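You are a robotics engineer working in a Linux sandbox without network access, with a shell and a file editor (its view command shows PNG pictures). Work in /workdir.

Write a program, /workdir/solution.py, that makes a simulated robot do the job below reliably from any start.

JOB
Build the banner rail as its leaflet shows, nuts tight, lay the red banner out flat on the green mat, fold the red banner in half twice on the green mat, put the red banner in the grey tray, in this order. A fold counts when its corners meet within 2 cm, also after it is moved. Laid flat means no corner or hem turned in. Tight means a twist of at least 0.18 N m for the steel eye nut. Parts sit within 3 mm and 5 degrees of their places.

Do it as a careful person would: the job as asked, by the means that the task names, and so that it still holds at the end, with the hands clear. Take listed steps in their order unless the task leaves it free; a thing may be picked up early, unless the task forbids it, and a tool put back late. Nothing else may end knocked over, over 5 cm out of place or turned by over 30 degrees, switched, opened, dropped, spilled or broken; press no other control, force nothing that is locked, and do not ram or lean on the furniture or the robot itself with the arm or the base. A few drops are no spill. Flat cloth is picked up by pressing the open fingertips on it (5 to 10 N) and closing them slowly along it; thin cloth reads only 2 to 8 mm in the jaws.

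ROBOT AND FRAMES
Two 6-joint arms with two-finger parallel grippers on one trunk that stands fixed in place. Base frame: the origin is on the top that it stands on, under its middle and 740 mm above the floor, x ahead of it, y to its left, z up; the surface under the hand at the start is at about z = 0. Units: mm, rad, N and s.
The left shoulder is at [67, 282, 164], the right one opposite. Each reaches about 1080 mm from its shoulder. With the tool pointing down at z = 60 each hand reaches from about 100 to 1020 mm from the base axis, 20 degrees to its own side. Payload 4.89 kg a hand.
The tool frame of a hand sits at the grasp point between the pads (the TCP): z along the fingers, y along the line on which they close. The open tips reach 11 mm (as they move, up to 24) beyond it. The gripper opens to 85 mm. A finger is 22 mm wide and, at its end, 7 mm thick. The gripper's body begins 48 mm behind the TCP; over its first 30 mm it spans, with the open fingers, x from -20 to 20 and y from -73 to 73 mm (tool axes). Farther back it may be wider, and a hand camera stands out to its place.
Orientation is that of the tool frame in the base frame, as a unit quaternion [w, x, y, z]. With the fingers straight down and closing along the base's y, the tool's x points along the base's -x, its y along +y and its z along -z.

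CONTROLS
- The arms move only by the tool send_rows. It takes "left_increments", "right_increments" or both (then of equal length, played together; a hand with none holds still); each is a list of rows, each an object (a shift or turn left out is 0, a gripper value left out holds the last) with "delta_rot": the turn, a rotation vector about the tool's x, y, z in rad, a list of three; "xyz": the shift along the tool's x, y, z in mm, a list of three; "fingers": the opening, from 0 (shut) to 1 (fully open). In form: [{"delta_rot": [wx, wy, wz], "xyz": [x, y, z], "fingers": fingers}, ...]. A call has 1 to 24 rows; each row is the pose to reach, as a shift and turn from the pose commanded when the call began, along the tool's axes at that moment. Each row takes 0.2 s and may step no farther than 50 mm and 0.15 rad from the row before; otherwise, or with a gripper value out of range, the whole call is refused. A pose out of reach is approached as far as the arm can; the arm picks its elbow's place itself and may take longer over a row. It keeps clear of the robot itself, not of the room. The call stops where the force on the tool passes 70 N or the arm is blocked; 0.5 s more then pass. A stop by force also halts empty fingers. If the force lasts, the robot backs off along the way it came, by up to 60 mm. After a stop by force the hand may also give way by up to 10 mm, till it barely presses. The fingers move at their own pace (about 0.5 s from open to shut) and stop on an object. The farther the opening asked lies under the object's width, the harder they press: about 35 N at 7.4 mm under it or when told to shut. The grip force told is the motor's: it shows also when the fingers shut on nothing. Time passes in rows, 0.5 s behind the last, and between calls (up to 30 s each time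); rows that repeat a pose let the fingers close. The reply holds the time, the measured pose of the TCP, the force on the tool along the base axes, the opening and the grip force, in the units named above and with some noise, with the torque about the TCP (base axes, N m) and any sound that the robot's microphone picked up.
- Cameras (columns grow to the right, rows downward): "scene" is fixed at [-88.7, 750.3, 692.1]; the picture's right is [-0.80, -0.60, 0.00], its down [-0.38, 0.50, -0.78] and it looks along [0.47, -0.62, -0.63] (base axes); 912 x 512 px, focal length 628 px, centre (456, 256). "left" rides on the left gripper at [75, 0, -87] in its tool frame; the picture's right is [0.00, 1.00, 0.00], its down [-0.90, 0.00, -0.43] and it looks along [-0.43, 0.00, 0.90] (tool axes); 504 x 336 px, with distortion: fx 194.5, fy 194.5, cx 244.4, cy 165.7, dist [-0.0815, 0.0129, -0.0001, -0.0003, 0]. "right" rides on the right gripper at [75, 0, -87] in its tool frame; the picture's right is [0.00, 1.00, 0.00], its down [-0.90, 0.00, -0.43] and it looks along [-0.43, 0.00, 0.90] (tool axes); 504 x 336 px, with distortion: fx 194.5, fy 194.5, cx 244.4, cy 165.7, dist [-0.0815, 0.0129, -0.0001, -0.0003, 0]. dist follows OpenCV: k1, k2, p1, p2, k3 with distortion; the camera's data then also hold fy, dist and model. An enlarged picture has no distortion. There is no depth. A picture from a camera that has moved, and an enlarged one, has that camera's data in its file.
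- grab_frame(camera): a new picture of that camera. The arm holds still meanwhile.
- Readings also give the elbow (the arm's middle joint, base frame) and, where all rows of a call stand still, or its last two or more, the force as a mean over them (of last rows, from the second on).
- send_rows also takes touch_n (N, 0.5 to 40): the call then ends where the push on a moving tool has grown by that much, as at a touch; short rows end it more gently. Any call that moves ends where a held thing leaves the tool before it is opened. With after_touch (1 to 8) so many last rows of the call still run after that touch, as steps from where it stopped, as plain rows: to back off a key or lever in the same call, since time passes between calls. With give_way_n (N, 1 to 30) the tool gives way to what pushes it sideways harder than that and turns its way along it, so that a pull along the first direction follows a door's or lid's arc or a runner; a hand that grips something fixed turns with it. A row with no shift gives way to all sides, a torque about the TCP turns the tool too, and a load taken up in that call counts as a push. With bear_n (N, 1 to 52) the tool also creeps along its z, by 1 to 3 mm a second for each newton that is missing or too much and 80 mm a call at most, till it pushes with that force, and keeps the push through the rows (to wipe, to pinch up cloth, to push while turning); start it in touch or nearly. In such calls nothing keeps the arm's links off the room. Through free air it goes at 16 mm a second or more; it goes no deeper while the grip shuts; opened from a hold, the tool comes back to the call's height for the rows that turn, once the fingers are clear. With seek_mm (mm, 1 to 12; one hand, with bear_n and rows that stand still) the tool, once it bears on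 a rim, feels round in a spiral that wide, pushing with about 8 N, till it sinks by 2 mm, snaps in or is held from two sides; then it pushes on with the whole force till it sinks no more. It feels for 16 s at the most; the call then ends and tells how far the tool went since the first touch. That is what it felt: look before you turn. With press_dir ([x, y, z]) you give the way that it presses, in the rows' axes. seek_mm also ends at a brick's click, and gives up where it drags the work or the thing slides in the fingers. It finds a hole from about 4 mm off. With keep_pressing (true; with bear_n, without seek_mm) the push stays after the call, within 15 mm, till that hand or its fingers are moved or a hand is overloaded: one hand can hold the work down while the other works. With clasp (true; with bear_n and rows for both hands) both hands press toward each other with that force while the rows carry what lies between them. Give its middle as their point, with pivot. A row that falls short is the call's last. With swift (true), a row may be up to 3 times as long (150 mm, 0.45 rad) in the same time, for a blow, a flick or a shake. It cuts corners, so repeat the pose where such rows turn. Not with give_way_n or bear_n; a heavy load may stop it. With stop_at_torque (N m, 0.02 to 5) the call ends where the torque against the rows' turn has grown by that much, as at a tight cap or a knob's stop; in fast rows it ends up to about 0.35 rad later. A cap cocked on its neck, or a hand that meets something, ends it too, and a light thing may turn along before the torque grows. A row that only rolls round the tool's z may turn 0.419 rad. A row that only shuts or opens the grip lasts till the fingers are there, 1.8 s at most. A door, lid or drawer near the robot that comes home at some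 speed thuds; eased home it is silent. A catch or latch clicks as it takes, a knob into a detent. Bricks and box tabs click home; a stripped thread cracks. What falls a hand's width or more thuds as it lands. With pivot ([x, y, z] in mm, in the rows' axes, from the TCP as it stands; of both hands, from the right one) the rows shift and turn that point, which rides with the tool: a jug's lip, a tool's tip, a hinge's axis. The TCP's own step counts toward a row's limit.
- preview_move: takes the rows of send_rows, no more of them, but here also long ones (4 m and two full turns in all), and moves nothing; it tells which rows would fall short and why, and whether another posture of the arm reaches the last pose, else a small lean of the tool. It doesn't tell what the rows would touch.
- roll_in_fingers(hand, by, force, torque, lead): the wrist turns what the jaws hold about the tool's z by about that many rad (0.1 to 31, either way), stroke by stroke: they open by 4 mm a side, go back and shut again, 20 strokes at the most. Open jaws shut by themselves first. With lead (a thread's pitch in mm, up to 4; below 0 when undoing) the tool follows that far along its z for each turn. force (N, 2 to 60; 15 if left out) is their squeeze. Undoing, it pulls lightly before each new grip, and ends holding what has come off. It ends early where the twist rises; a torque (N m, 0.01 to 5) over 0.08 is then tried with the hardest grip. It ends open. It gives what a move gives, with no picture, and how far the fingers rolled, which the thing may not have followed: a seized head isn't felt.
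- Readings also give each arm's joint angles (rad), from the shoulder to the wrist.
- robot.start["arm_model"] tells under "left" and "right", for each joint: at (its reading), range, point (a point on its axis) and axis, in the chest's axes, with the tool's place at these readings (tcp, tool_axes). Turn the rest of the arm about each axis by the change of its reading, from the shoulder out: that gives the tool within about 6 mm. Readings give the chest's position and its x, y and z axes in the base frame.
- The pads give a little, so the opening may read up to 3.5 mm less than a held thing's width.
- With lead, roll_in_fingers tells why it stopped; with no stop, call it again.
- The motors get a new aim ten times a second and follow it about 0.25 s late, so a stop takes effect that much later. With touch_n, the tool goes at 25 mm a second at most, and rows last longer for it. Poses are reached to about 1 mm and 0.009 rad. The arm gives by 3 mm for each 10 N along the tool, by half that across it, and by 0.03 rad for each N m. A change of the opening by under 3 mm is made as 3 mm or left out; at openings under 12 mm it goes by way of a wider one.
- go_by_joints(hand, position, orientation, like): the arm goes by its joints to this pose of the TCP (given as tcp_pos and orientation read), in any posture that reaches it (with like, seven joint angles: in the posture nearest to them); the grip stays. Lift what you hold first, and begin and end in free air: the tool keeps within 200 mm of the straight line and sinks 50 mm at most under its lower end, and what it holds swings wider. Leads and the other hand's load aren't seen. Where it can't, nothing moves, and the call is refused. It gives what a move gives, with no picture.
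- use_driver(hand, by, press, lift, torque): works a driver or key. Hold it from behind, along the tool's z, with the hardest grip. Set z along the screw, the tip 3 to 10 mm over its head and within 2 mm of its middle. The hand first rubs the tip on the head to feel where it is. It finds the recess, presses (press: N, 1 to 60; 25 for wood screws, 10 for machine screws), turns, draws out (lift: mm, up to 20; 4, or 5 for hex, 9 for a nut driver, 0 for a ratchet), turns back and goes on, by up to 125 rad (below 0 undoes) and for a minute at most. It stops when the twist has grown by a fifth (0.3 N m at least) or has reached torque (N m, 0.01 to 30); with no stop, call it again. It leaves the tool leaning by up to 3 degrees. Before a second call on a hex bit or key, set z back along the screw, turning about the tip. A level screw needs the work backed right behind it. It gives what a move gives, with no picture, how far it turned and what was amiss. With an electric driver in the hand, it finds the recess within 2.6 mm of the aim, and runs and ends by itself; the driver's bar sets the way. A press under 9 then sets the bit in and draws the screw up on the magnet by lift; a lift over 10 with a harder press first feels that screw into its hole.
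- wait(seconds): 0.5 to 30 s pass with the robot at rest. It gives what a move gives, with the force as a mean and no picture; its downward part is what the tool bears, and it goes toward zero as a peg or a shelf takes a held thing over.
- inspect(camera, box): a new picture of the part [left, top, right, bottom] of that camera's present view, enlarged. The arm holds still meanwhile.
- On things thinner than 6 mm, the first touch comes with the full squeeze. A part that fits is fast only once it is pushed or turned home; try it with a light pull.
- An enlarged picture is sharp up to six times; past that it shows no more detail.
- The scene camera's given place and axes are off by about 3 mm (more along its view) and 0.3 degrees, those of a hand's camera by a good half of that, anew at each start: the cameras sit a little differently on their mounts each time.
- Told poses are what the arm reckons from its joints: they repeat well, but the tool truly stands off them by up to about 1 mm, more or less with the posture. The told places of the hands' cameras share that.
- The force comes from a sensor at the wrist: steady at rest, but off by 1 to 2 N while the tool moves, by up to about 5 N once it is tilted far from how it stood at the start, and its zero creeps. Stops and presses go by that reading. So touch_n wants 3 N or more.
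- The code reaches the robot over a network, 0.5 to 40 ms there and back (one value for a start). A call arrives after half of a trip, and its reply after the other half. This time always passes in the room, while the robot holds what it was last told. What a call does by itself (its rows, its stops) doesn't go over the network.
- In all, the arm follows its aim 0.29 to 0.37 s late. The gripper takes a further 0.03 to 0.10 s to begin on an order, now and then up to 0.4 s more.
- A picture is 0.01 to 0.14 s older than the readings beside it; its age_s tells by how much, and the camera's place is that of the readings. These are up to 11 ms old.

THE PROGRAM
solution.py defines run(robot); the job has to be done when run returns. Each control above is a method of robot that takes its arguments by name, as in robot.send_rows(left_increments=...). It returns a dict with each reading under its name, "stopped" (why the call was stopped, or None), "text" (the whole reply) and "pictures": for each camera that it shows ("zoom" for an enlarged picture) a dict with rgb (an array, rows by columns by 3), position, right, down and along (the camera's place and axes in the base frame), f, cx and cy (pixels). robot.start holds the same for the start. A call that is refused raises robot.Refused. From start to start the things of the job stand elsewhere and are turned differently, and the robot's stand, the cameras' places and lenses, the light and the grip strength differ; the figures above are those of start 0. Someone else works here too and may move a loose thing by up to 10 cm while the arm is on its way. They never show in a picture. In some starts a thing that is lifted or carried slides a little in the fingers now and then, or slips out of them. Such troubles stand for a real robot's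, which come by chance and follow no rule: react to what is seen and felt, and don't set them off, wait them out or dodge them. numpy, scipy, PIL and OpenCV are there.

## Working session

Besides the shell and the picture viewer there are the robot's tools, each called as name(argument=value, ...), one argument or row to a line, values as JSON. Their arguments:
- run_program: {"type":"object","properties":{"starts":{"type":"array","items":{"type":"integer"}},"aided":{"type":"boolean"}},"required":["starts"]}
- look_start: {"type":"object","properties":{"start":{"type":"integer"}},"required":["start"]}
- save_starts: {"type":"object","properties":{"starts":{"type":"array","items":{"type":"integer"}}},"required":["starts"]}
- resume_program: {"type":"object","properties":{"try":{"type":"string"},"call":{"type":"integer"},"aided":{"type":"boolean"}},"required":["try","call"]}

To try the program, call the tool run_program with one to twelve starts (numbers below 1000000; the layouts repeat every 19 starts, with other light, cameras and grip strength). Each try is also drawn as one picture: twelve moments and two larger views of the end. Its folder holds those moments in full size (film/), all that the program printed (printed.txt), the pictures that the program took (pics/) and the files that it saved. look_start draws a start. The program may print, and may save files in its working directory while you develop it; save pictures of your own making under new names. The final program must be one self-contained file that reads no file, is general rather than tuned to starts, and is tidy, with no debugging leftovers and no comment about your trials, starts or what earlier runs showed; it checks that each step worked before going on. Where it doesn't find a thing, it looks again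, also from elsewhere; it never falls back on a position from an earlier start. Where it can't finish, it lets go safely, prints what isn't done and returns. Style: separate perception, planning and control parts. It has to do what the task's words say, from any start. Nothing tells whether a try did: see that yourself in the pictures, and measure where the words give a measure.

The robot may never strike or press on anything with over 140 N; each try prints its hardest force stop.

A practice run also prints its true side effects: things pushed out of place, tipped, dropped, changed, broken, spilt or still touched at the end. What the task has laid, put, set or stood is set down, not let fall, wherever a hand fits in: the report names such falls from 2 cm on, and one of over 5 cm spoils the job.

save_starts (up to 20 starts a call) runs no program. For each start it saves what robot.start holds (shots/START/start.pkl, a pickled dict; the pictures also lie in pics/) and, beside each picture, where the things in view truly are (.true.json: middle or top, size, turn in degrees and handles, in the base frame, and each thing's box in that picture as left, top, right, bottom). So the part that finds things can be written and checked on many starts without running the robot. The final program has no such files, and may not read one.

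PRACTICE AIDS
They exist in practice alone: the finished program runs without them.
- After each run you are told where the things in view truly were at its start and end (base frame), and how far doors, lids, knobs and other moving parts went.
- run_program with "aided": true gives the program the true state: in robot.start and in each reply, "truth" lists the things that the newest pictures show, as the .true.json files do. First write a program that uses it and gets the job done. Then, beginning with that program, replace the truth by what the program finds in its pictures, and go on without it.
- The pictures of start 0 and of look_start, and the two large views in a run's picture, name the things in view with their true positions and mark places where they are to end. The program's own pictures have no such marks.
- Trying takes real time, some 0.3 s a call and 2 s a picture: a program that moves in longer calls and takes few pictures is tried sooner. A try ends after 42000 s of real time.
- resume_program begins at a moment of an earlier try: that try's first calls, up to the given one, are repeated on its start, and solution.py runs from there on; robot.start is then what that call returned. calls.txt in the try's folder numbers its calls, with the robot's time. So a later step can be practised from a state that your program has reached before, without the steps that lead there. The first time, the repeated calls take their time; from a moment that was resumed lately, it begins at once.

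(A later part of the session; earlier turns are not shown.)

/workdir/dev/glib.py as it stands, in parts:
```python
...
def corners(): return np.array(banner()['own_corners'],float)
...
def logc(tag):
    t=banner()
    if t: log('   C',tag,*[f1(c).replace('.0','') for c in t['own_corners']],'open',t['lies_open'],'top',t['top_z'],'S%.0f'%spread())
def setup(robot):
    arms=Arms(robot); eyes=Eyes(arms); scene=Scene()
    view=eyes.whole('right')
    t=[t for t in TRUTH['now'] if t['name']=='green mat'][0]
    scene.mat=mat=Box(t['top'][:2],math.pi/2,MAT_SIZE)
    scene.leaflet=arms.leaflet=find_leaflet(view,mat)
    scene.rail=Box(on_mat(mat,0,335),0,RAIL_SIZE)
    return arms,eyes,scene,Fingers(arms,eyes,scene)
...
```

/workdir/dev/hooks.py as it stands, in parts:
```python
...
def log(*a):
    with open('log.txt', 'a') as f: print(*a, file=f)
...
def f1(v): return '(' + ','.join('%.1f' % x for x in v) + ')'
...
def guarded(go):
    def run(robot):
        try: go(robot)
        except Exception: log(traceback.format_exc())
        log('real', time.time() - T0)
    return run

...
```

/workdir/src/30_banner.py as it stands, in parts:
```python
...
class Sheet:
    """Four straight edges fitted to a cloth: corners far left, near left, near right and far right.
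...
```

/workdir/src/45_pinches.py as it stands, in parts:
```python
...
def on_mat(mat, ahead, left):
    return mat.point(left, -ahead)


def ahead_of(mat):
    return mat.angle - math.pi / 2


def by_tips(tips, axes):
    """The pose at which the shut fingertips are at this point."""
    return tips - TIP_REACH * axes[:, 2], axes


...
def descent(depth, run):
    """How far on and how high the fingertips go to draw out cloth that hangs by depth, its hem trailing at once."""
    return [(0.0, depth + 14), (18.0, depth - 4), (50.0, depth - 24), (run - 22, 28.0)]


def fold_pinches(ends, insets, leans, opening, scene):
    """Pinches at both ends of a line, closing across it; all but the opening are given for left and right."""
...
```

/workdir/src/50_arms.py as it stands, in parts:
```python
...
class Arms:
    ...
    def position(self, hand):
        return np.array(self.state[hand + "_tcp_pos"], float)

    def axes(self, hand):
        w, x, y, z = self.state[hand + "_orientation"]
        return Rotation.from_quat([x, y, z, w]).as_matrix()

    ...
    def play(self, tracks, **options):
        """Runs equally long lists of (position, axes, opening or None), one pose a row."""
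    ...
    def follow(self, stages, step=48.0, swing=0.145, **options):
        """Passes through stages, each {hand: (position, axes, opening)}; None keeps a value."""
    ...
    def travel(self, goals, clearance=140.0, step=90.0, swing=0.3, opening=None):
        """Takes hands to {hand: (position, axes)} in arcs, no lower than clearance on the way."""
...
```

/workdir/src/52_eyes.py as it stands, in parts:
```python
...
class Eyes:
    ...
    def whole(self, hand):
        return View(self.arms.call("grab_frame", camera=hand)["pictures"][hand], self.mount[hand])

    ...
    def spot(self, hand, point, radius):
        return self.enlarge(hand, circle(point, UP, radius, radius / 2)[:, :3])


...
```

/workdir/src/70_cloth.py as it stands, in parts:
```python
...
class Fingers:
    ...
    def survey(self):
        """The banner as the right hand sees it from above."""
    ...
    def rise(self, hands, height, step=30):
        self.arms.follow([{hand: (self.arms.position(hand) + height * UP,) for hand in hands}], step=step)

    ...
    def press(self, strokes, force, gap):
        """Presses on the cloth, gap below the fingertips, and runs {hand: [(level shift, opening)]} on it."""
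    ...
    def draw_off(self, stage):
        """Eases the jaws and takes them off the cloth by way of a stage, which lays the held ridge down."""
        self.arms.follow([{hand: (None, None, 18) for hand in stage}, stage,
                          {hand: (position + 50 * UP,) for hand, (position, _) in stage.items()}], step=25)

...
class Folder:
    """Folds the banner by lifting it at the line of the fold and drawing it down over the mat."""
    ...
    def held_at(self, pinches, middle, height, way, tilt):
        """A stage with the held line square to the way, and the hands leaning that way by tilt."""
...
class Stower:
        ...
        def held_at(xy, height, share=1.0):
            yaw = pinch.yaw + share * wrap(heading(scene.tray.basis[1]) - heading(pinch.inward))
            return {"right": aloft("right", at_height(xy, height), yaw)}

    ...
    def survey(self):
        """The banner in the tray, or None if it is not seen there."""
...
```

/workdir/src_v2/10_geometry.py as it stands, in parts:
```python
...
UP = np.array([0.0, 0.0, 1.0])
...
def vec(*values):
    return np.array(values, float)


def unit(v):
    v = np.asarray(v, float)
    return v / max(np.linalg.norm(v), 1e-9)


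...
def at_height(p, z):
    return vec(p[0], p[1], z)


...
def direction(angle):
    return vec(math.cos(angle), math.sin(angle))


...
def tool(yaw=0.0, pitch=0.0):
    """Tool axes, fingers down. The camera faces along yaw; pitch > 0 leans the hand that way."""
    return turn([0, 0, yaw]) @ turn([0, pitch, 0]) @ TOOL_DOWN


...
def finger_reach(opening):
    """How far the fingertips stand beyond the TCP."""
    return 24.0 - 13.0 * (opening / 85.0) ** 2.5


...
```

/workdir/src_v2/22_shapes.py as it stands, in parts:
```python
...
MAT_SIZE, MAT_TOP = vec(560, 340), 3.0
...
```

```bash
cd /workdir && for f in dev/glib.py dev/g4.py dev/bg.sh dev/gm.sh dev/build.sh dev/f2.py dev/f3.py dev/v2.py dev/hooks.py; do echo "#### $f"; cat $f; done; ls runs | tail -30
```

```text
#### dev/glib.py
def banner():
    for t in TRUTH.get('now', []):
        if t['name']=='red banner': return t
def corners(): return np.array(banner()['own_corners'],float)
def spread():
    if not banner(): return -1
    c=corners(); return max(norm(a-b) for a in c for b in c)
def logc(tag):
    t=banner()
    if t: log('   C',tag,*[f1(c).replace('.0','') for c in t['own_corners']],'open',t['lies_open'],'top',t['top_z'],'S%.0f'%spread())
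def setup(robot):
    arms=Arms(robot); eyes=Eyes(arms); scene=Scene()
    view=eyes.whole('right')
    t=[t for t in TRUTH['now'] if t['name']=='green mat'][0]
    scene.mat=mat=Box(t['top'][:2],math.pi/2,MAT_SIZE)
    scene.leaflet=arms.leaflet=find_leaflet(view,mat)
    scene.rail=Box(on_mat(mat,0,335),0,RAIL_SIZE)
    return arms,eyes,scene,Fingers(arms,eyes,scene)
def closeup(fingers,xy,yaw=0.0):
    arms,eyes=fingers.arms,fingers.eyes
    arms.travel({'right':aloft('right',at_height(xy+35*direction(yaw),150),yaw)},140,opening=44); eyes.area('right',xy,70,8)
def side(fingers,point,radius=120):
    view=View(fingers.arms.call('grab_frame',camera='scene')['pictures']['scene'],np.zeros(6)) if 'sv' not in TRUTH else TRUTH['sv']; TRUTH['sv']=view
    px=view.project(np.array([point+radius*vec(i,j,k) for i in(-1,1) for j in(-1,1) for k in (-.5,.5)]))
    fingers.arms.call('inspect',camera='scene',box=[*np.clip(px.min(0),0,None).tolist(),*np.minimum(px.max(0),(911,511)).tolist()])
LIMIT[0]=1000
#### dev/g4.py
def go(robot):
    arms,eyes,scene,fingers=setup(robot); mat=scene.mat; folder=Folder(arms,scene,fingers)
    fingers.expect_unmoved=lambda *a:None
    sh=Sheet(fingers.survey(),mat); logc('s0')
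    fl,nl,nr,fr=sh.corners; S=(fr+nr)/2
    ps=fold_pinches([(fl+nl)/2,S],(20,20),(-0.2,0.2),80,scene); L,R=ps
    out=unit(R.spot-L.spot); R.opening=84
    def flat(pitch,roll,out=out): return leaned(tool(heading(out)-math.pi/2+roll),heading(out),math.pi/2-pitch)
    def lower(tip,axes,w): return tip-axes@vec(0,w/2,finger_reach(w)),axes,w
    fingers.come_down(ps,None,10); Z=vec(0,0)
    fingers.press({'left':[(Z,80*(1-s)) for s in (.2,.4,.6,.8,1,1)],'right':[(Z,80-30*s) for s in (.2,.4,.6,.8,1,1)]},7.0,10); logc('gathered')
    eyes.whole('right')
    arms.follow([{'left':(arms.position('left')+6*UP,),'right':(arms.position('right')+12*UP,)},{'right':(arms.position('right')+70*UP,None,85)}],step=30); logc('opened')
    c=corners()[:,:2]; S=c.mean(0); log('   S',f1(S),'spot',f1(R.spot))
    A=flat(0.52,0); h=MAT_TOP+1.5+7*math.cos(0.52)
    before=lower(at_height(S+out*30,h+35),A,85)
    log('   can',arms.can_follow('right',arms.route('right',before[:2],110)[1:]))
    arms.travel({'right':before[:2]},110,step=45,swing=0.2)
    arms.follow([{'right':lower(at_height(S+out*15,h),A,85)}],touch_n=8); eyes.whole('right'); eyes.spot('right',at_height(S,20),50)
    arms.follow([{'right':lower(at_height(S-out*28,h),A,85)}],step=15); logc('entered'); eyes.whole('right')
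    arms.play({'right':[lower(at_height(S-out*28,h+20*min(1,1.5*s)),A,85*(1-s)) for s in (.15,.3,.45,.6,.75,.9,1,1)]}); logc('clamped'); eyes.whole('right')
    way=-direction(ahead_of(mat)); gap=norm(fingers.tips('left')[:2]-fingers.tips('right')[:2]); o=-mat.basis[0]
    def held(middle,height,tilt,pitch):
        st=folder.held_at(ps,middle,height,way,tilt); p,r=st['left']; t=(p+TIP_REACH*r[:,2])[:2]; share=tilt/0.6
        st['right']=by_tips(at_height(t+o*gap+way*11*share,height+15-5*share),flat(pitch,1.17*share,o)); return st
    start,end,depth=on_mat(mat,205,-45),on_mat(mat,25,-45),102
    arms.follow([{'left':(arms.position('left')+UP*55,),'right':by_tips(fingers.tips('right')+UP*50,flat(0.35,0))}],step=20); logc('up')
    arms.follow([held(start,depth+24,0.15,0.25),{'rows':3}],step=30); logc('hang'); side(fingers,at_height(start,70))
    st=[held(start+way*a,z,t,0.3) for (a,z),t in zip(descent(depth,180),(0.2,0.25,0.3,0.55))]
    arms.follow(st+[held(end,12,0.6,0.4)],step=30); logc('laid'); eyes.whole('right')
    p,r=arms.aim['right']
    arms.follow([{'right':(None,None,14)},{'right':(p-55*r[:,2],)}],step=20); logc('out'); eyes.whole('right')
    fingers.draw_off({'left':held(end+35*way,28,0.6,0.4)['left']}); logc('off')
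    sh=Sheet(fingers.survey(),mat); logc('s1'); log(f1(sh.sides),f1(sh.gaps),f1(sh.dents))
run=guarded(go)
#### dev/bg.sh
#!/bin/sh
cd /workdir; cat src/*.py dev/hooks.py dev/glib.py dev/$1.py > solution.py; python -m py_compile solution.py
#### dev/gm.sh
#!/bin/sh
# mock a g-experiment from the halved state
cd /workdir; sed -e "s/'truth':\[{'name':'grey tray'/'truth':[{'name':'green mat','top':[M[0],M[1],3]},{'name':'grey tray'/" dev/mock.py > /tmp/mock2.py; TRU=1 python /tmp/mock2.py ${2:-372} ${3:--150} ${1:-6}; grep -v '  pic\|   C ' /tmp/mock/log.txt | cut -c1-170
#### dev/build.sh
#!/bin/sh
cd /workdir; extra=""; for n in "$@"; do extra="$extra dev/$n.py"; done
cat src/*.py dev/hooks.py $extra > solution.py && python -c "import ast;ast.parse(open('solution.py').read())"
#### dev/f2.py

def print(*a, file=None):
    if file is None: log('   PRINT', *a)
    else: file.write(' '.join(map(str, a)) + '\n')
def banner():
    for t in TRUTH.get('now', []):
        if t['name']=='red banner': return t
def corners(): return np.array(banner()['own_corners'],float)
def spread():
    t=banner()
    if not t: return -1
    c=corners(); return max(norm(a-b) for a in c for b in c)
def pairs():
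    t=banner()
    if not t: return -1
    c=corners(); d=lambda i,j:norm(c[i]-c[j])
    return min(max(d(0,1),d(2,3)),max(d(0,3),d(1,2)))
def logc(tag):
    t=banner()
    if t: log('   C',tag,*[f1(c).replace('.0','') for c in t['own_corners']],'open',t['lies_open'],'top',t['top_z'])
def after(owner,name,fn):
    f0=getattr(owner,name)
    def _w(*a,**k):
        r=f0(*a,**k); fn(a,r); return r
    setattr(owner,name,_w)
def before(owner,name,fn):
    f0=getattr(owner,name)
    def _w(*a,**k):
        fn(a); return f0(*a,**k)
    setattr(owner,name,_w)
def showp(p): return '[%s %s in%.0f yaw%.2f]'%(p.hand[0],f1(p.spot),math.degrees(heading(p.inward)),p.yaw)
def _survey(a,r):
    logc('survey'); t=banner(); tag=''
    if t: tag='/S%.0f'%spread() if spread()<80 else '/P%.0f'%pairs() if pairs()<70 else '/o%.2f'%t['lies_open'] if isinstance(t['lies_open'],float) else ''
    log('   = STEP survey area %.2f%s'%(r.area/BANNER_SIZE.prod(),tag))
after(Fingers,'survey',_survey)
after(Sheet,'__init__',lambda a,r:log('   = sheet sides',f1(a[0].sides),'gaps',f1(a[0].gaps),'dents',f1(a[0].dents),'skew %.0f'%a[0].skew,*map(f1,a[0].corners)))
before(Fingers,'pinch',lambda a:log('   = pinch',*map(showp,a[1])))
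after(Fingers,'pinch',lambda a,r:logc('pinched %s'%r))
before(Fingers,'unpinch',lambda a:logc('laid'))
before(Fingers,'draw_off',lambda a:logc('laid'))
before(Fingers,'slide',lambda a:log('   = slide',*['%s%s+%s'%(s.hand[0],f1(s.spot),f1(s.shift)) for s in a[1]]))
before(Fingers,'slide',lambda a:log('   = STR') if len(a[1])==2 else log('   = SCR') if len(a)>2 else None)
after(Spreader,'tauten',lambda a,r:logc('taut %.0f'%r))
after(Spreader,'take_first_corner',lambda a,r:log('   = COR'))
after(Spreader,'take_opposite_corner',lambda a,r:log('   = OPP' if r else '   = NOOPP'))
after(Spreader,'take_next_corner',lambda a,r:log('   = NXT%.0f'%math.degrees(a[1].slant) if r else '   = NONXT'))
after(Spreader,'by_hem',lambda a,r:r and log('   = HEM%+d'%a[0].held_side))
after(Spreader,'look_from_left',lambda a,r:(logc('look'),r and log('   = tips',*['%s k%.1f d%.0f'%(f1(t.xy),cornerness(t),norm(at_height(t.xy,4)-a[0].fingers.tips('right'))) for t in r.tips()])))
before(Folder,'first_fold',lambda a:log('   = FLAT'))
before(Folder,'second_fold',lambda a:log('   = FOLD2'))
before(Stower,'stow',lambda a:log('   = STOW'))
after(Stower,'survey',lambda a,r:(logc('tray'),log('   = END/S%.0f'%spread())))
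def variants(robot): pass
def go(robot):
    arms=Arms(robot); eyes=Eyes(arms); scene=Scene(); variants(robot)
    arms.travel({'left':(vec(400,400,330),tool(0)),'right':OVERVIEW},330)
    view=eyes.whole('right'); scene.mat=mat=find_mat([view]); scene.leaflet=arms.leaflet=find_leaflet(view,mat)
    scene.tray=find_tray(view,beside(mat),vec(260,200)); log('mat',show(mat),'tray',show(scene.tray))
    scene.rail=Box(on_mat(mat,0,335),0,RAIL_SIZE)
    BannerJob(arms,eyes,scene).do(); log('DONE')
LIMIT[0]=250
run=guarded(go)
#### dev/f3.py

V={}
def ordered(): return corners()[V['order']]
def logs(tag,out=None):
    if not banner(): return log('   = S',tag,'unseen')
    c=ordered(); out=V.get('out',vec(1,0)); q=(c[:,:2]-c[1,:2])@np.array([out,across(out)]).T
    log('   = SPR %s/S%.0f'%(tag,spread())); log('   rel',tag,*['%s(%.0f,%.0f,z%.0f)'%(n,*q[k],c[k,2]) for n,k in (('Tt',3),('Bt',0),('Bb',1),('Tb',2))])
def closeup(job,xy,yaw=0.0):
    arms,eyes=job.fingers.arms,job.fingers.eyes
    arms.travel({'right':aloft('right',at_height(xy+35*direction(yaw),150),yaw)},140,opening=44); eyes.area('right',xy,70,8)
def square(job,sheet,tag,floor):
    fingers,arms=job.fingers,job.fingers.arms; c=ordered()[:,:2]; m=c.mean(0)
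    k=min((k for k in range(4) if sheet.sides[k]>sheet.sides.mean()),key=lambda k:norm((sheet.corners[k]+sheet.corners[k-1])/2-m))
    out=V['out']=-across(unit(sheet.corners[k]-sheet.corners[k-1])); side=across(out); logs(tag)
    closeup(job,m+side*25-out*15)
    for tilt,force,drift in V[tag]:
        c=ordered()[:,:2]; lag=max(c[0]@out,c[1]@out)-c[3]@out; stroke=min(14,lag-6)
        if stroke<3: break
        w=stroke+12; spot=c[3]+out*(stroke+1-w/2)+side*(18+max(0,(c[0]-c[3])@side))
        yaw=heading(side)+math.pi*(side@(1,0.5)<0); axes=leaned(tool(yaw),heading(-out),tilt)
        low=at_height(spot,floor+20)-finger_reach(w)*axes[:,2]
        arms.travel({'right':(low+60*UP,axes)},110,opening=w); arms.move('right',low,step=30)
        p,r=arms.aim['right']; t0=np.array(arms.state['right_ft_torque'])
        arms.play({'right':[(p,r,None)]*8},bear_n=force); t=np.array(arms.state['right_ft_torque'])-t0; F=arms.force('right')
        log('   sq lag %.0f stroke %.0f tilt %.2f F%d drift %d lever %.1f'%(lag,stroke,tilt,force,drift,-1000*t[:2]@side/max(F[2],1))); logs('pressed')
        p,r=arms.aim['right']
        arms.play({'right':[(p-at_height(out,0)*drift*stroke/2*s,r,w-stroke*s) for s in (1/3,2/3,1,1,1)]},bear_n=force); logs('closed')
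        fingers.rise(['right'],40); logs('sq')
    closeup(job,m+side*25-out*15); logs('end')
def _pinched(a,r):
    if V.get('look'): a[0].eyes.whole('right'); a[0].eyes.whole('left')
after(Fingers,'pinch',_pinched)
before(Fingers,'draw_off',lambda a:V.get('out') is not None and logs('laid'))
def go(robot):
    arms=Arms(robot); eyes=Eyes(arms); scene=Scene(); variants(robot)
    arms.travel({'left':(vec(400,400,330),tool(0)),'right':OVERVIEW},330)
    view=eyes.whole('right'); scene.mat=mat=find_mat([view]); scene.leaflet=arms.leaflet=find_leaflet(view,mat)
    scene.tray=find_tray(view,beside(mat),vec(260,200)); log('mat',show(mat),'tray',show(scene.tray))
    scene.rail=Box(on_mat(mat,0,335),0,RAIL_SIZE); job=BannerJob(arms,eyes,scene); fingers=job.fingers
    while True:
        try:
            sheet=Sheet(fingers.survey(),mat)
            if sheet.lies_on(mat,8) and (sheet.is_flat() or job.spreader.slides>=2 and sheet.matches(BANNER_SIZE,14,EAR_GAP,14)): break
            job.spreader.improve(sheet)
        except Mishap as e: print(e); fingers.recover()
    V['order']=[int(np.linalg.norm(corners()[:,:2]-q,axis=1).argmin()) for q in sheet.corners] if banner() else [0,1,2,3]
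    job.folder.first_fold(sheet)
    for attempt in range(3):
        sheet=Sheet(fingers.survey(),mat); log('   = HAL%d'%sheet.is_halved())
        if banner(): c=ordered(); log('   e far',f1(c[3]-c[0]),'near',f1(c[2]-c[1]),'Bmid',f1((c[0]+c[1])/2),'Tmid',f1((c[2]+c[3])/2))
        if not attempt: closeup(job,sheet.corners[3]+(-25,25)); closeup(job,sheet.corners[2]+(25,25))
        V['look']=1
        try: job.folder.second_fold(sheet); break
        except Mishap as e: print(e); fingers.recover()
    V['look']=0; sheet=Sheet(fingers.survey(),mat); log('   = QUA%d'%sheet.is_quartered())
    if banner(): square(job,sheet,'mat',MAT_TOP)
    sheet=Sheet(fingers.survey(),mat); V['look']=1
    job.stower.stow(sheet); sheet=Sheet(job.stower.survey(),scene.tray); log('   = QUA%d'%sheet.is_quartered())
    if banner(): square(job,sheet,'tray',TRAY_FLOOR)
    job.stower.survey(); log('DONE')
LIMIT[0]=235
run=guarded(go)
#### dev/v2.py
KEYS=[(545.5,320.5),(544.2,272.2),(573.0,318.3),(547.0,343.0),(547.8,261.7),(529.1,252.8),(535.5,343.2),(536.0,347.6),(559.7,336.6),(559.9,276.7),(559.9,317.5),(602.3,261.5)]
def variants(robot):
    p=robot.start['right_tcp_pos']; i=int(np.argmin([abs(a-p[0])+abs(b-p[2]) for a,b in KEYS])); k,L=i%4,i//4
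    Folder.SKEW=(0,20,35,50)[k]; Folder.OFFSET=(3,7)[(k+L)%2]; Folder.FOLD_OPENING=(76,76,66)[i%3]
    Stower.GRIP=((56,10),(56,0),(80,14),(40,0))[(k+L)%4]
    Q=[(0.06,20,-1),(0.11,10,-1),(0.11,20,0),(0.06,10,0)]; j=(k+2*L+L//2)%4
    V['mat']=[Q[j],Q[(j+1)%4]]; V['tray']=[Q[(j+2)%4],Q[(j+3)%4]]
    log('   = VAR%d:sk%d/o%d/w%d/%d,%d'%(i,Folder.SKEW,Folder.OFFSET,Folder.FOLD_OPENING,*Stower.GRIP))
#### dev/hooks.py

import pickle, time, sys, traceback
T0 = time.time(); PICN = [0]; TRUTH = {}
def log(*a):
    with open('log.txt', 'a') as f: print(*a, file=f)
def _who(skip=()):
    f = sys._getframe(2); names = []
    while f and len(names) < 2:
        n = f.f_code.co_name
        if n not in ('call', 'roll', 'play', 'follow', 'move', 'shift', 'travel', 'enlarge', 'spot', 'area', 'whole', 'reach', '<lambda>', '<listcomp>', '<genexpr>', '<dictcomp>', '_call', '_w') : names.append(n)
        f = f.f_back
    return '<'.join(names)
def f1(v): return '(' + ','.join('%.1f' % x for x in v) + ')'
LIMIT = [520]
_call0 = Arms.call; CALLN = [0]
def _call(self, control, **k):
    CALLN[0] += 1
    if self.state['time_s'] > LIMIT[0]: raise SystemError('dev time limit')
    try: r = _call0(self, control, **k)
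    except Exception as e:
        log(CALLN[0], 'REFUSED', _who(), control, str(e)[:200]); raise
    tr = r.get('truth') or []
    tr = tr['things'] if isinstance(tr, dict) else tr
    TRUTH['now'] = tr
    if control in ('grab_frame', 'inspect'):
        pic = dict(r['pictures']['zoom' if control == 'inspect' else k['camera']]); PICN[0] += 1
        pic['png'] = cv2.imencode('.png', np.asarray(pic.pop('rgb')))[1]
        name = '%03d_%s' % (PICN[0], _who().split('<')[0])
        pickle.dump({'pic': pic, 'truth': tr, 'hand': k['camera'], 'mount': TRUTH.get('mount', {}).get(k['camera']), 'state': {a: b for a, b in self.state.items() if a not in ('pictures', 'truth', 'text', 'arm_model')}}, open(name + '.pkl', 'wb'))
        log(CALLN[0], '  pic', name)
    elif control == 'preview_move':
        if not r['text'].startswith('every'): log(CALLN[0], '  no', _who(), r['text'][:110].replace('\n', ' '))
    else:
        hs = [h for h in HANDS if h + '_increments' in k or k.get('hand') == h] or HANDS
        opt = ' '.join('%s=%.2g' % (a, b) for a, b in k.items() if isinstance(b, (int, float)) and a != 'swift')
        for key in r:
            if 'sound' in key and r[key]: log('   SOUND', r[key])
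        s = (r['stopped'] or ''); s = s.split('): ')[-1][:45] if s else ''
        log(CALLN[0], r['time_s'], _who(), opt, *['%s%s F%s T%.2f j%.2f w%.1f' % (h[0], f1(r[h + '_tcp_pos']), f1(r.get(h + '_mean force', r[h + '_ft_force'])), r[h + '_ft_torque'][2], r[h + '_joint angles'][-1], r[h + '_width']) for h in hs], ('STOP ' + s) if s else '')
    return r
Arms.call = _call
_eyes0 = Eyes.__init__
def _eyes(self, arms):
    _eyes0(self, arms); TRUTH['mount'] = self.mount
Eyes.__init__ = _eyes
def show(x):
    if isinstance(x, Sighting): return '[%s %s %.0f s%.2f]' % (x.kind, f1(x.xy), math.degrees(x.angle), x.score)
    if isinstance(x, Box): return '[box %s %.1f %s]' % (f1(x.xy), math.degrees(x.angle), f1(x.size))
    if isinstance(x, Grasp): return '[grasp %s %s o%.0f yaw%.2f lean%.2f>%.2f]' % (x.part.kind, x.hand, x.hold.offset, x.yaw, x.lean, x.towards)
    if isinstance(x, np.ndarray): return f1(x.ravel()[:12])
    if isinstance(x, (list, tuple)): return '(' + ' '.join(show(y) for y in x) + ')'
    if isinstance(x, float): return '%.2f' % x
    return str(x)[:150]
def trace(owner, *names):
    for name in names:
        def make(fn, name):
            def _w(*a, **k):
                r = fn(*a, **k); log('   =', name, show(r)); return r
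            return _w
        if owner is None: globals()[name] = make(globals()[name], name)
        else: setattr(owner, name, make(getattr(owner, name), name))
def truths(*keys):
    log('   truth', *['%s%s/%s/%s' % (t['name'].split()[-1], f1(t.get('centre', t.get('top'))), t.get('yaw'), t.get('tilt')) for t in TRUTH.get('now', []) if any(k in t['name'] for k in keys)])
def guarded(go):
    def run(robot):
        try: go(robot)
        except Exception: log(traceback.format_exc())
        log('real', time.time() - T0)
    return run

def print(*a, file=None):
    if file is None: log('   PRINT', *a)
    else: file.write(' '.join(map(str, a)) + '\n')
025_start11
026_start11
027_start11
028_start0
028_start11
028_start12
028_start13
028_start14
028_start16
028_start17
028_start3
028_start4
028_start5
028_start6
028_start8
030_start31
030_start32
030_start36
030_start50
030_start51
030_start55
030_start69
030_start70
030_start74
030_start88
030_start89
030_start93
031_start88
032_start88
033_start88
```

```bash
cd /workdir
for d in runs/030_*; do echo $d $(grep -m1 VAR $d/log.txt) $(grep -m1 ' e far' $d/log.txt); done; grep -n -B6 -A28 '= FLAT' runs/030_start88/log.txt | cut -c1-200
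```

```text
runs/030_start31 = VAR0:sk0/o3/w76/56,10 e far (-4.0,-4.0,2.0) near (-4.0,0.0,2.0) Bmid (378.0,-186.0,4.0) Tmid (374.0,-188.0,6.0)
runs/030_start32 = VAR4:sk0/o7/w76/56,0
runs/030_start36 = VAR8:sk0/o3/w66/80,14 e far (-17.0,10.0,14.0) near (-6.0,-4.0,2.0) Bmid (379.0,-139.5,4.0) Tmid (367.5,-136.5,12.0)
runs/030_start50 = VAR1:sk20/o7/w76/56,0 e far (-8.0,3.0,12.0) near (-3.0,-4.0,2.0) Bmid (388.5,-190.0,4.0) Tmid (383.0,-190.5,11.0)
runs/030_start51 = VAR5:sk20/o3/w66/80,14 e far (-14.0,10.0,11.0) near (-3.0,-2.0,2.0) Bmid (336.0,-191.5,4.0) Tmid (327.5,-187.5,10.5)
runs/030_start55 = VAR9:sk20/o7/w76/40,0 e far (0.0,-3.0,4.0) near (-3.0,-2.0,2.0) Bmid (384.0,-138.0,4.0) Tmid (382.5,-140.5,7.0)
runs/030_start69 = VAR2:sk35/o3/w66/80,14 e far (-3.0,-1.0,1.0) near (-3.0,0.0,2.0) Bmid (393.5,-189.0,4.0) Tmid (390.5,-189.5,5.5)
runs/030_start70 = VAR6:sk35/o7/w76/40,0 e far (-8.0,-2.0,1.0) near (-8.0,1.0,1.0) Bmid (346.0,-192.5,4.0) Tmid (338.0,-193.0,5.0)
runs/030_start74 = VAR10:sk35/o3/w76/56,10 e far (-5.0,0.0,2.0) near (-4.0,-2.0,2.0) Bmid (396.0,-139.0,4.0) Tmid (391.5,-140.0,6.0)
runs/030_start88 = VAR3:sk50/o7/w76/40,0 e far (-3.0,1.0,2.0) near (0.0,-1.0,2.0) Bmid (398.5,-187.5,4.0) Tmid (397.0,-187.5,6.0)
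runs/030_start89 = VAR7:sk50/o3/w76/56,10 e far (-3.0,1.0,2.0) near (1.0,-3.0,1.0) Bmid (348.5,-187.5,4.0) Tmid (347.5,-188.5,5.5)
runs/030_start93 = VAR11:sk50/o7/w66/56,0 e far (-10.0,5.0,12.0) near (-3.0,-3.0,2.0) Bmid (402.0,-137.5,4.0) Tmid (395.5,-136.5,11.0)
74-47 70.5 rise<slide  l(508.3,101.7,67.5) F(0.2,-0.4,-0.1) T0.02 j-1.20 w29.6 r(509.1,-281.9,70.0) F(-0.5,0.1,-0.1) T-0.01 j0.01 w29.6 
75-48 72.7 look_over<survey  l(402.8,293.7,280.0) F(0.1,0.1,0.2) T0.03 j-0.02 w44.8 r(354.6,-147.6,370.9) F(0.2,0.4,-0.5) T0.00 j0.40 w44.8 
76-49   pic 012_survey
77-   C survey (524,124,4) (250,116,10) (251,-304,4) (521,-310,4) open 0.98 top 16.0
78-   = STEP survey area 1.02/o0.98
79-   = sheet sides (435.7,279.3,428.6,278.4) gaps (1.7,0.7,2.7,1.3) dents (8.5,1.7,5.9,4.1) skew 1 (532.9,127.5) (253.7,123.5) (254.1,-305.1) (532.6,-308.2)
80:   = FLAT
81-   = pinch [l (522.7,-90.4) in-90 yaw0.00] [r (263.9,-90.8) in90 yaw0.00]
82-50 74.8 come_down<pinch  l(533.2,-90.4,103.2) F(-0.6,-0.1,0.5) T0.02 j0.61 w50.9 r(253.9,-90.4,104.3) F(-0.1,0.6,0.9) T0.02 j0.73 w50.9 
83-51   pic 013_expect_unmoved
84-52 76.1 come_down<pinch  l(525.2,-89.8,30.8) F(0.1,-0.4,0.2) T0.01 j0.62 w50.5 r(261.0,-90.6,30.9) F(0.0,0.3,1.0) T0.01 j0.71 w50.9 
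85-53 79.9 press<pinch bear_n=7 l(525.4,-90.5,27.6) F(0.1,-0.4,6.7) T0.01 j0.62 w2.3 r(262.1,-90.0,29.4) F(-0.6,-0.4,6.5) T0.02 j0.71 w2.3 
86-54 81.2 rise<pinch  l(525.2,-90.2,51.8) F(-0.3,-0.1,0.2) T0.01 j0.62 w2.3 r(261.8,-90.2,55.1) F(-0.2,-0.1,0.7) T0.00 j0.71 w2.3 
87-   C pinched True (528,104,4) (253,100,12) (251,-285,4) (523,-286,4) open 0.89 top 45.0
88-55 86.7 carry<drape  l(531.6,5.3,46.8) F(0.4,1.3,-0.8) T-0.02 j0.27 w2.3 r(268.0,5.3,48.2) F(-1.4,0.8,1.9) T0.14 j1.09 w2.3 
89-56 87.6 carry<drape  l(535.4,26.3,30.9) F(0.2,1.3,-0.5) T-0.02 j0.22 w2.3 r(272.3,27.5,32.2) F(-0.1,0.8,1.7) T0.03 j1.11 w2.3 
90-   C laid (537,-189,4) (260,-186,4) (260,-187,6) (534,-188,6) open 0.49 top 25.0
91-57 89.4 draw_off<drape  l(535.3,61.5,97.1) F(0.1,1.8,-0.8) T0.02 j0.14 w18.2 r(272.6,61.6,98.0) F(-1.2,1.3,0.9) T0.09 j1.12 w18.2 
92-58 91.5 look_over<survey  l(403.9,293.7,279.0) F(-0.4,-0.2,0.3) T0.01 j-0.03 w44.5 r(315.2,-336.6,253.5) F(0.0,0.9,0.0) T0.00 j-0.18 w44.5 
93-59 92.9 look_over<survey  l(404.2,293.8,278.8) F(-0.2,0.2,0.3) T0.01 j-0.03 w44.5 r(354.5,-146.4,369.8) F(-0.5,0.9,0.2) T-0.01 j0.41 w44.5 
94-60   pic 014_survey
95-   C survey (537,-189,4) (260,-186,4) (260,-187,6) (534,-188,6) open 0.5 top 9.0
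96-   = STEP survey area 0.52/P4
97-   = sheet sides (219.3,282.9,219.1,277.1) gaps (3.1,1.1,2.8,1.6) dents (2.9,3.1,1.3,3.0) skew 12 (548.6,32.8) (265.6,33.0) (260.6,-186.0) (537.6,-186.2)
98-   = HAL1
99-   e far (-3.0,1.0,2.0) near (0.0,-1.0,2.0) Bmid (398.5,-187.5,4.0) Tmid (397.0,-187.5,6.0)
100-61 94.7 closeup<go  r(548.3,-161.9,173.2) F(-0.5,0.0,0.6) T0.00 j0.24 w44.5 
101-62   pic 015_closeup
102-63 97.0 closeup<go  r(321.3,-160.5,173.4) F(0.3,0.5,0.3) T0.00 j0.41 w44.5 
103-64   pic 016_closeup
104-   = FOLD2
105-   = pinch [l (407.0,12.9) in-0 yaw-1.58] [r (406.2,-164.1) in180 yaw1.57]
106-65 99.1 come_down<pinch  l(407.0,31.8,94.7) F(-0.1,0.7,0.4) T0.03 j-1.07 w76.4 r(406.5,-182.5,95.6) F(0.0,0.2,0.9) T0.01 j-1.42 w76.4 
107-66   pic 017_expect_unmoved
108-67 100.4 come_down<pinch  l(407.0,18.8,27.9) F(-0.1,0.6,0.3) T0.01 j-1.04 w76.4 r(405.7,-168.8,29.1) F(0.5,0.0,0.1) T0.02 j-1.38 w76.4 
```

```bash
cd /workdir && cat dev/an12.py && python dev/an12.py 2>&1 | head -50; grep -n "FOLD_OPENING\|fold_pinches(ends" src_v2/*.py runs/028_start0/solution.py 2>/dev/null | head; ls runs/028_start0 | head -30
```

```text
import re,glob,sys,numpy as np
P=lambda s:np.array([[float(v) for v in m.split(',')] for m in re.findall(r'\(([-\d.,]+)\)',s)])
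for f in sorted(glob.glob('runs/028_*/log.txt')+glob.glob('runs/030_*/log.txt')):
    L=open(f).read().split('\n')
    for i,l in enumerate(L):
        if '= FOLD2' not in l: continue
        try:
            c0=P([x for x in L[:i] if 'C survey' in x][-1]); rest=L[i:i+22]
            cd=[x for x in rest if 'come_down' in x][-1 if 0 else 1]; pr=[x for x in rest if 'press<' in x][0]; ri=[x for x in rest if 'rise<' in x][0]
            c1=P([x for x in rest if 'C pinched' in x][0]); c2=P([x for x in rest if 'C laid' in x][0]); c3=P([x for x in rest if 'C survey' in x][0])
        except IndexError: continue
        far=np.argsort(-c0[:,0])[:2]; near=np.argsort(-c0[:,0])[2:]; bt=lambda k:k[np.argsort(c0[k,2])]
        (Bf,Tf),(Bn,Tn)=bt(far),bt(near); r=P(cd)[2]; w0=re.findall(r' w([\d.]+)',cd)[1]
        q=lambda c:' '.join('%s(%3.0f,%3.0f)'%(n,*(c[k,:2]-c[Bn,:2])) for n,k in(('Tf',Tf),('Bf',Bf),('Tn',Tn)))
        print(f[5:-8].replace('_start','/').ljust(7),'W',w0[:2],'offB %3.0f offT %3.0f'%(r[0]-(c0[Bf,0]+c0[Bn,0])/2,r[0]-(c0[Tf,0]+c0[Tn,0])/2),'ey %3.0f %3.0f'%(c0[Tf,1]-c0[Bf,1],c0[Tn,1]-c0[Bn,1]),'w',re.findall(r' w([\d.]+)',pr)[1].rjust(4),re.findall(r' w([\d.]+)',ri)[1].rjust(4),
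          'take Bf%3.0f Bn%3.0f Tf%3.0f Tn%3.0f'%(c0[Bf,0]-c1[Bf,0],c1[Bn,0]-c0[Bn,0],c0[Tf,0]-c1[Tf,0],c1[Tn,0]-c0[Tn,0]),'|',q(c3),'S%.0f'%max(np.linalg.norm(a-b) for a in c3 for b in c3))
028/0   W 40 offB  -8 offT  -2 ey  -1  -1 w  2.4  2.4 take Bf  6 Bn -5 Tf 10 Tn -2 | Tf(264, -3) Bf(274, -1) Tn( -3, -1) S277
028/0   W 40 offB  -7 offT  -0 ey  -2  -1 w  2.4  2.4 take Bf  3 Bn -5 Tf  5 Tn  5 | Tf(264, -4) Bf(276, -2) Tn(  7, -3) S276
028/12  W 76 offB  -4 offT   4 ey  -2  -2 w  4.0  4.0 take Bf 34 Bn 38 Tf 38 Tn 43 | Tf(  3,  8) Bf( 20, 15) Tn( -9, -5) S35
028/13  W 40 offB   0 offT   6 ey  -2  -1 w  2.5  2.5 take Bf  0 Bn  1 Tf  3 Tn 14 | Tf(267, -3) Bf(276,  0) Tn(  8, -2) S276
028/16  W 56 offB  -7 offT  -2 ey  -3  -2 w  4.4  4.4 take Bf 15 Bn 37 Tf 24 Tn 38 | Tf( 16,  3) Bf( 38,  7) Tn( -6, -5) S46
028/17  W 55 offB  -4 offT   3 ey   2   2 w  2.5  2.5 take Bf  3 Bn  9 Tf  2 Tn 20 | Tf(257,  8) Bf(264,  5) Tn(  6,  0) S264
028/4   W 76 offB  -7 offT   3 ey  -6  -2 w  4.1  4.1 take Bf 36 Bn 37 Tf 39 Tn 43 | Tf( -1,  5) Bf( 18, 10) Tn( -8, -8) S32
028/6   W 56 offB  -4 offT   5 ey  -5  -2 w  7.2  6.8 take Bf 29 Bn 24 Tf 34 Tn 48 | Tf(-12, -2) Bf(  4,  0) Tn(-12,  0) S16
030/31  W 76 offB  -2 offT   2 ey  -4   0 w 12.7 12.7 take Bf 31 Bn 40 Tf 34 Tn 38 | Tf(  9,  3) Bf( 24,  8) Tn( -6, -3) S32
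030/36  W 66 offB  -0 offT  11 ey  10  -4 w  7.2  4.0 take Bf 28 Bn 27 Tf 35 Tn 55 | Tf(-63,-17) Bf(  3, -6) Tn(-67,-29) S74
030/50  W 76 offB   4 offT  10 ey   3  -4 w 12.2 12.2 take Bf 27 Bn 26 Tf 31 Tn 34 | Tf( 20,-82) Bf( 84,  1) Tn( 42,-72) S105
030/51  W 66 offB   2 offT  10 ey  10  -2 w  6.8  4.3 take Bf 28 Bn 34 Tf 36 Tn 45 | Tf(-13, 13) Bf( 10,  8) Tn(-32,-12) S47
030/55  W 76 offB   6 offT   8 ey  -3  -2 w  7.0  5.5 take Bf 36 Bn 42 Tf 34 Tn 46 | Tf( -8, -7) Bf( -2, -1) Tn(-14, -8) S16
030/69  W 66 offB   2 offT   6 ey  -1   0 w 11.1 11.1 take Bf 25 Bn 22 Tf 30 Tn 40 | Tf(-13,-59) Bf(104,106) Tn( -1,-53) S202
030/70  W 76 offB   6 offT  14 ey  -2   1 w  3.6  3.6 take Bf 19 Bn 31 Tf 46 Tn 36 | Tf(-35,-15) Bf(  2, -4) Tn(-18, -6) S39
030/74  W 76 offB   6 offT  10 ey   0  -2 w 12.2 11.9 take Bf 26 Bn 31 Tf 26 Tn 35 | Tf(-50,-53) Bf(  8, 20) Tn(-48,-57) S95
030/88  W 76 offB   7 offT   9 ey   1  -1 w 11.8 11.0 take Bf 29 Bn 31 Tf 30 Tn 36 | Tf( 27,-89) Bf(114, 13) Tn( 43,-83) S134
030/89  W 76 offB   5 offT   6 ey   1  -3 w  4.3  4.3 take Bf 29 Bn 48 Tf 34 Tn 47 | Tf(-13,  2) Bf( 15,  7) Tn( -7, -2) S29
030/93  W 66 offB   4 offT  11 ey   5  -3 w 12.9 12.9 take Bf 20 Bn 21 Tf 25 Tn 34 | Tf( 42,-65) Bf( 94, 42) Tn( 46,-64) S119
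runs/028_start0/solution.py:1071:def fold_pinches(ends, insets, leans, opening, scene):
runs/028_start0/solution.py:2152:    FOLD_OPENING = 56
runs/028_start0/solution.py:2187:        pinches = fold_pinches(ends, (14, 14), (0.1, -0.1), 50, self.scene)
runs/028_start0/solution.py:2197:        pinches = fold_pinches(ends, (20, 22 + 5 * self.misses), (-0.2, -0.2), self.FOLD_OPENING, self.scene)
runs/028_start0/solution.py:2475:    Folder.FOLD_OPENING=(40,56,76)[k%3]; Stower.GRIP=((56,10),(56,20),(80,14))[k//3%3]
runs/028_start0/solution.py:2476:    log('   = VAR%d/%d,%d'%(Folder.FOLD_OPENING,*Stower.GRIP))
001___init__.pkl
002___init__.pkl
003_go.pkl
004_survey.pkl
005_expect_unmoved.pkl
006_look_from_left.pkl
007_expect_unmoved.pkl
008_look_from_left.pkl
009_expect_unmoved.pkl
010_survey.pkl
011_expect_unmoved.pkl
012_survey.pkl
013_expect_unmoved.pkl
014_survey.pkl
015_expect_unmoved.pkl
016_survey.pkl
017_expect_unmoved.pkl
018_survey.pkl
019_expect_unmoved.pkl
020_survey.pkl
021_expect_unmoved.pkl
022_survey.pkl
023_expect_unmoved.pkl
024_look_from_left.pkl
025_expect_unmoved.pkl
026_look_from_left.pkl
027_survey.pkl
028_expect_unmoved.pkl
calls.txt
film
```

```bash
cd /workdir && python -c "import mujoco" 2>&1 | tail -1
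cat > dev/g6.py <<'E'
def go(robot):
    arms,eyes,scene,fingers=setup(robot); mat=scene.mat; folder=Folder(arms,scene,fingers)
    fingers.expect_unmoved=lambda *a:None
    sh=Sheet(fingers.survey(),mat); logc('s0')
    fl,nl,nr,fr=sh.corners; S=(fr+nr)/2
    ps=fold_pinches([(fl+nl)/2,S],(18,18),(-0.2,0.15),78,scene); L,R=ps; Z=vec(0,0)
    out=unit(R.spot-L.spot)
    def look(): eyes.spot('right',at_height(S,18),60)
    def over(p,xy,h): return at_height(xy,MAT_TOP)-(finger_reach(p.opening)+h)*p.axes[:,2],p.axes
    arms.travel({'left':over(L,L.spot,80),'right':over(R,R.spot,80)},130,opening=78)
    arms.follow([{'left':over(L,L.spot,10),'right':over(R,R.spot,35)}],step=30); look()
    fingers.press({'left':[(Z,78*(1-s)) for s in (.2,.4,.6,.8,1,1)]},7.0,8); logc('left shut'); look()
    fingers.rise(['left'],14,13); logc('left up'); look(); eyes.whole('right')
    c=corners()[:,:2]; S=c.mean(0); spot=R.spot+R.inward*((S-R.spot)@R.inward); log('   S',f1(S),'spot',f1(R.spot),f1(spot))
    arms.follow([{'right':over(R,spot,12)}],step=30)
    fingers.press({'right':[(Z,None)]},7.0,10); logc('pressed'); look()
    for w in ((68,58),(46,34),(22,10,0,0)):
        p,r=arms.aim['right']; arms.play({'right':[(p,r,x) for x in w+w[-1:]]},bear_n=7.0); logc('w%d'%w[-1]); look()
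    arms.follow([{'left':(arms.position('left')+12*UP,),'right':(arms.position('right')+25*UP,)}],step=13); logc('pinched'); look(); eyes.whole('right')
    way=-direction(ahead_of(mat)); start,end,depth=on_mat(mat,200,-45),on_mat(mat,5,-45),114
    arms.follow([{p.hand:(arms.aim[p.hand][0]+UP*95,) for p in ps}],step=25); logc('up'); eyes.whole('right')
    arms.follow([folder.held_at(ps,start,depth+26,way,0.3),{'rows':3}],step=30); logc('hang')
    st=[folder.held_at(ps,start+way*a,z,way,t) for (a,z),t in zip(descent(depth,195),(0.35,0.35,0.35,0.8))]
    arms.follow(st+[folder.held_at(ps,end,12,way,0.85)],step=30); logc('laid'); eyes.whole('right')
    fingers.draw_off(folder.held_at(ps,end+45*way,36,way,0.85)); logc('off')
    sh=Sheet(fingers.survey(),mat); logc('s1'); log(f1(sh.sides),f1(sh.gaps),f1(sh.dents))
    k=at_height((sh.corners[2]+sh.corners[3])/2,8)
    arms.travel({'right':by_tips(k+vec(0,-70,50),tool(-math.pi/2,0.6))},120,opening=85); eyes.spot('right',k,85)
run=guarded(go)
E
dev/bg.sh g6 && dev/gm.sh | tail -32
```

```text
7 4.3 go<run  l(374.2,9.2,26.0) F(0.0,0.0,0.0) T0.00 j0.00 w78.0 r(374.1,-184.0,51.0) F(0.0,0.0,0.0) T0.00 j0.00 w78.0 
   WARN {'near': (85, 0, [374, 9, 26, 374, -184, 50])}
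9 7.2 press<go bear_n=7 l(374.2,9.3,26.5) F(0.0,0.0,0.0) T0.00 j0.00 w3.4 
   WARN {'near': (86, 0, [374, 9, 33, 374, -184, 50])}
11 8.1 rise<go  l(374.2,9.3,40.5) F(0.0,0.0,0.0) T0.00 j0.00 w3.4 
   S (374.5,-195.0) spot (374.3,-177.0) (374.5,-177.0)
   WARN {'near': (93, 0, [374, 9, 40, 374, -180, 28])}
14 8.8 go<run  r(374.4,-180.7,28.2) F(0.0,0.0,0.0) T0.00 j0.00 w78.0 
   WARN {'near': (93, 0, [374, 9, 40, 374, -180, 28])}
15 10.9 press<go bear_n=7 r(374.4,-180.4,26.7) F(0.0,0.0,0.0) T0.00 j0.00 w78.0 
   WARN {'near': (94, 0, [374, 9, 40, 374, -180, 26])}
17 12.0 go<run bear_n=7 r(374.4,-180.4,26.7) F(0.0,0.0,0.0) T0.00 j0.00 w58.0 
   WARN {'near': (94, 0, [374, 9, 40, 374, -180, 26])}
19 13.1 go<run bear_n=7 r(374.4,-180.4,26.7) F(0.0,0.0,0.0) T0.00 j0.00 w34.0 
   WARN {'near': (94, 0, [374, 9, 40, 374, -180, 26])}
21 14.6 go<run bear_n=7 r(374.4,-180.4,26.7) F(0.0,0.0,0.0) T0.00 j0.00 w3.4 
   WARN {'near': (88, 1, [374, 9, 52, 374, -180, 51])}
23 15.5 go<run  l(374.2,9.3,52.5) F(0.0,0.0,0.0) T0.00 j0.00 w3.4 r(374.3,-180.3,51.7) F(0.0,0.0,0.0) T0.00 j0.00 w3.4 
   WARN {'near': (88, 0, [374, 9, 76, 374, -180, 75])}
26 16.8 go<run  l(374.2,9.3,147.5) F(0.0,0.0,0.0) T0.00 j0.00 w3.4 r(374.3,-180.3,146.7) F(0.0,0.0,0.0) T0.00 j0.00 w3.4 
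   WARN {'near': (88, 0, [398, -4, 149, 398, -193, 148])}
28 19.5 go<run  l(565.0,-99.5,162.5) F(0.0,0.0,0.0) T0.00 j0.00 w3.4 r(564.9,-289.3,162.7) F(0.0,0.0,0.0) T0.00 j0.00 w3.4 
   WARN {'near': (72, 9, [359, -99, 27, 370, -284, 34])}
29 22.0 go<run  l(359.3,-99.5,27.5) F(0.0,0.0,0.0) T0.00 j0.00 w3.4 r(370.1,-284.6,35.0) F(0.0,0.0,0.0) T0.00 j0.00 w3.4 
   WARN {'near': (67, 3, [314, -99, 51, 327, -282, 59])}
31 23.7 draw_off<go  l(314.3,-99.5,101.5) F(0.0,0.0,0.0) T0.00 j0.00 w18.0 r(327.7,-282.6,109.4) F(0.0,0.0,0.0) T0.00 j0.00 w18.0 
   WARN {'near': (79, 0, [320, -91, 142, 327, -283, 142]), 'right reach': -6}
32 25.8 look_over<survey  l(402.0,290.0,280.0) F(0.0,0.0,0.0) T0.00 j0.00 w44.0 r(313.3,-339.5,254.0) F(0.0,0.0,0.0) T0.00 j0.00 w44.0 
33 27.1 look_over<survey  l(402.0,290.0,280.0) F(0.0,0.0,0.0) T0.00 j0.00 w44.0 r(352.0,-150.0,370.0) F(0.0,0.0,0.0) T0.00 j0.00 w44.0 
(217.5,136.5,217.8,136.5) (1.7,1.9,1.9,1.7) (0.0,1.3,0.0,0.0)
35 29.0 go<run  r(435.7,-352.0,77.8) F(0.0,0.0,0.0) T0.00 j0.00 w85.0 
real 0.7942218780517578
```

resume_program(
  try="030_start88",
  call=59,
  aided=true,
)

```text
start 88: the program ran to its end; ended at 131 s after 36 calls; force stops 0; side effects: none; picture: runs/034_start88/film.png
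truly, at the start (base frame, mm): black clamp strip middle [364.0, 271.0, 5.0], turned -1.0 degrees; white nylon spacer middle [446.0, 372.0, 5.0], turned 63.0 degrees; white nylon spacer middle [176.0, 391.0, 5.0], turned -85.0 degrees; steel eye nut middle [37.0, 172.0, 8.0], turned -7.0 degrees; steel eye nut middle [375.0, 348.0, 8.0], turned 125.0 degrees; red banner middle [367.0, -94.0, 25.0], its own corners [[288.0, -198.0, 4.0], [391.0, -157.0, 4.0], [525.0, -120.0, 6.0], [369.0, -22.0, 29.0]], 23% lying open; green mat top [372.0, -150.0, 3.0], turned -90.0 degrees; grey tray top [401.0, -581.0, 4.0], turned -84.0 degrees; banner rail leaflet middle [644.0, 150.0, 133.0], turned -90.0 degrees; banner rail middle [372.0, 185.0, 29.0], turned 0.0 degrees
truly, at the end (base frame, mm): black clamp strip middle [364.0, 271.0, 5.0], turned -1.0 degrees; white nylon spacer middle [446.0, 372.0, 5.0], turned 63.0 degrees; white nylon spacer middle [176.0, 391.0, 5.0], turned -85.0 degrees; steel eye nut middle [37.0, 172.0, 8.0], turned -7.0 degrees; steel eye nut middle [375.0, 348.0, 8.0], turned 125.0 degrees; red banner middle [417.0, -202.0, 7.0], its own corners [[498.0, -299.0, 4.0], [480.0, -307.0, 6.0], [470.0, -310.0, 4.0], [470.0, -306.0, 11.0]], 27% lying open; green mat top [372.0, -150.0, 3.0], turned -90.0 degrees; grey tray middle [401.0, -581.0, 18.0], turned -84.0 degrees; banner rail middle [372.0, 185.0, 29.0], turned 0.0 degrees; banner rail leaflet middle [645.0, 151.0, 133.0], turned -90.0 degrees
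```

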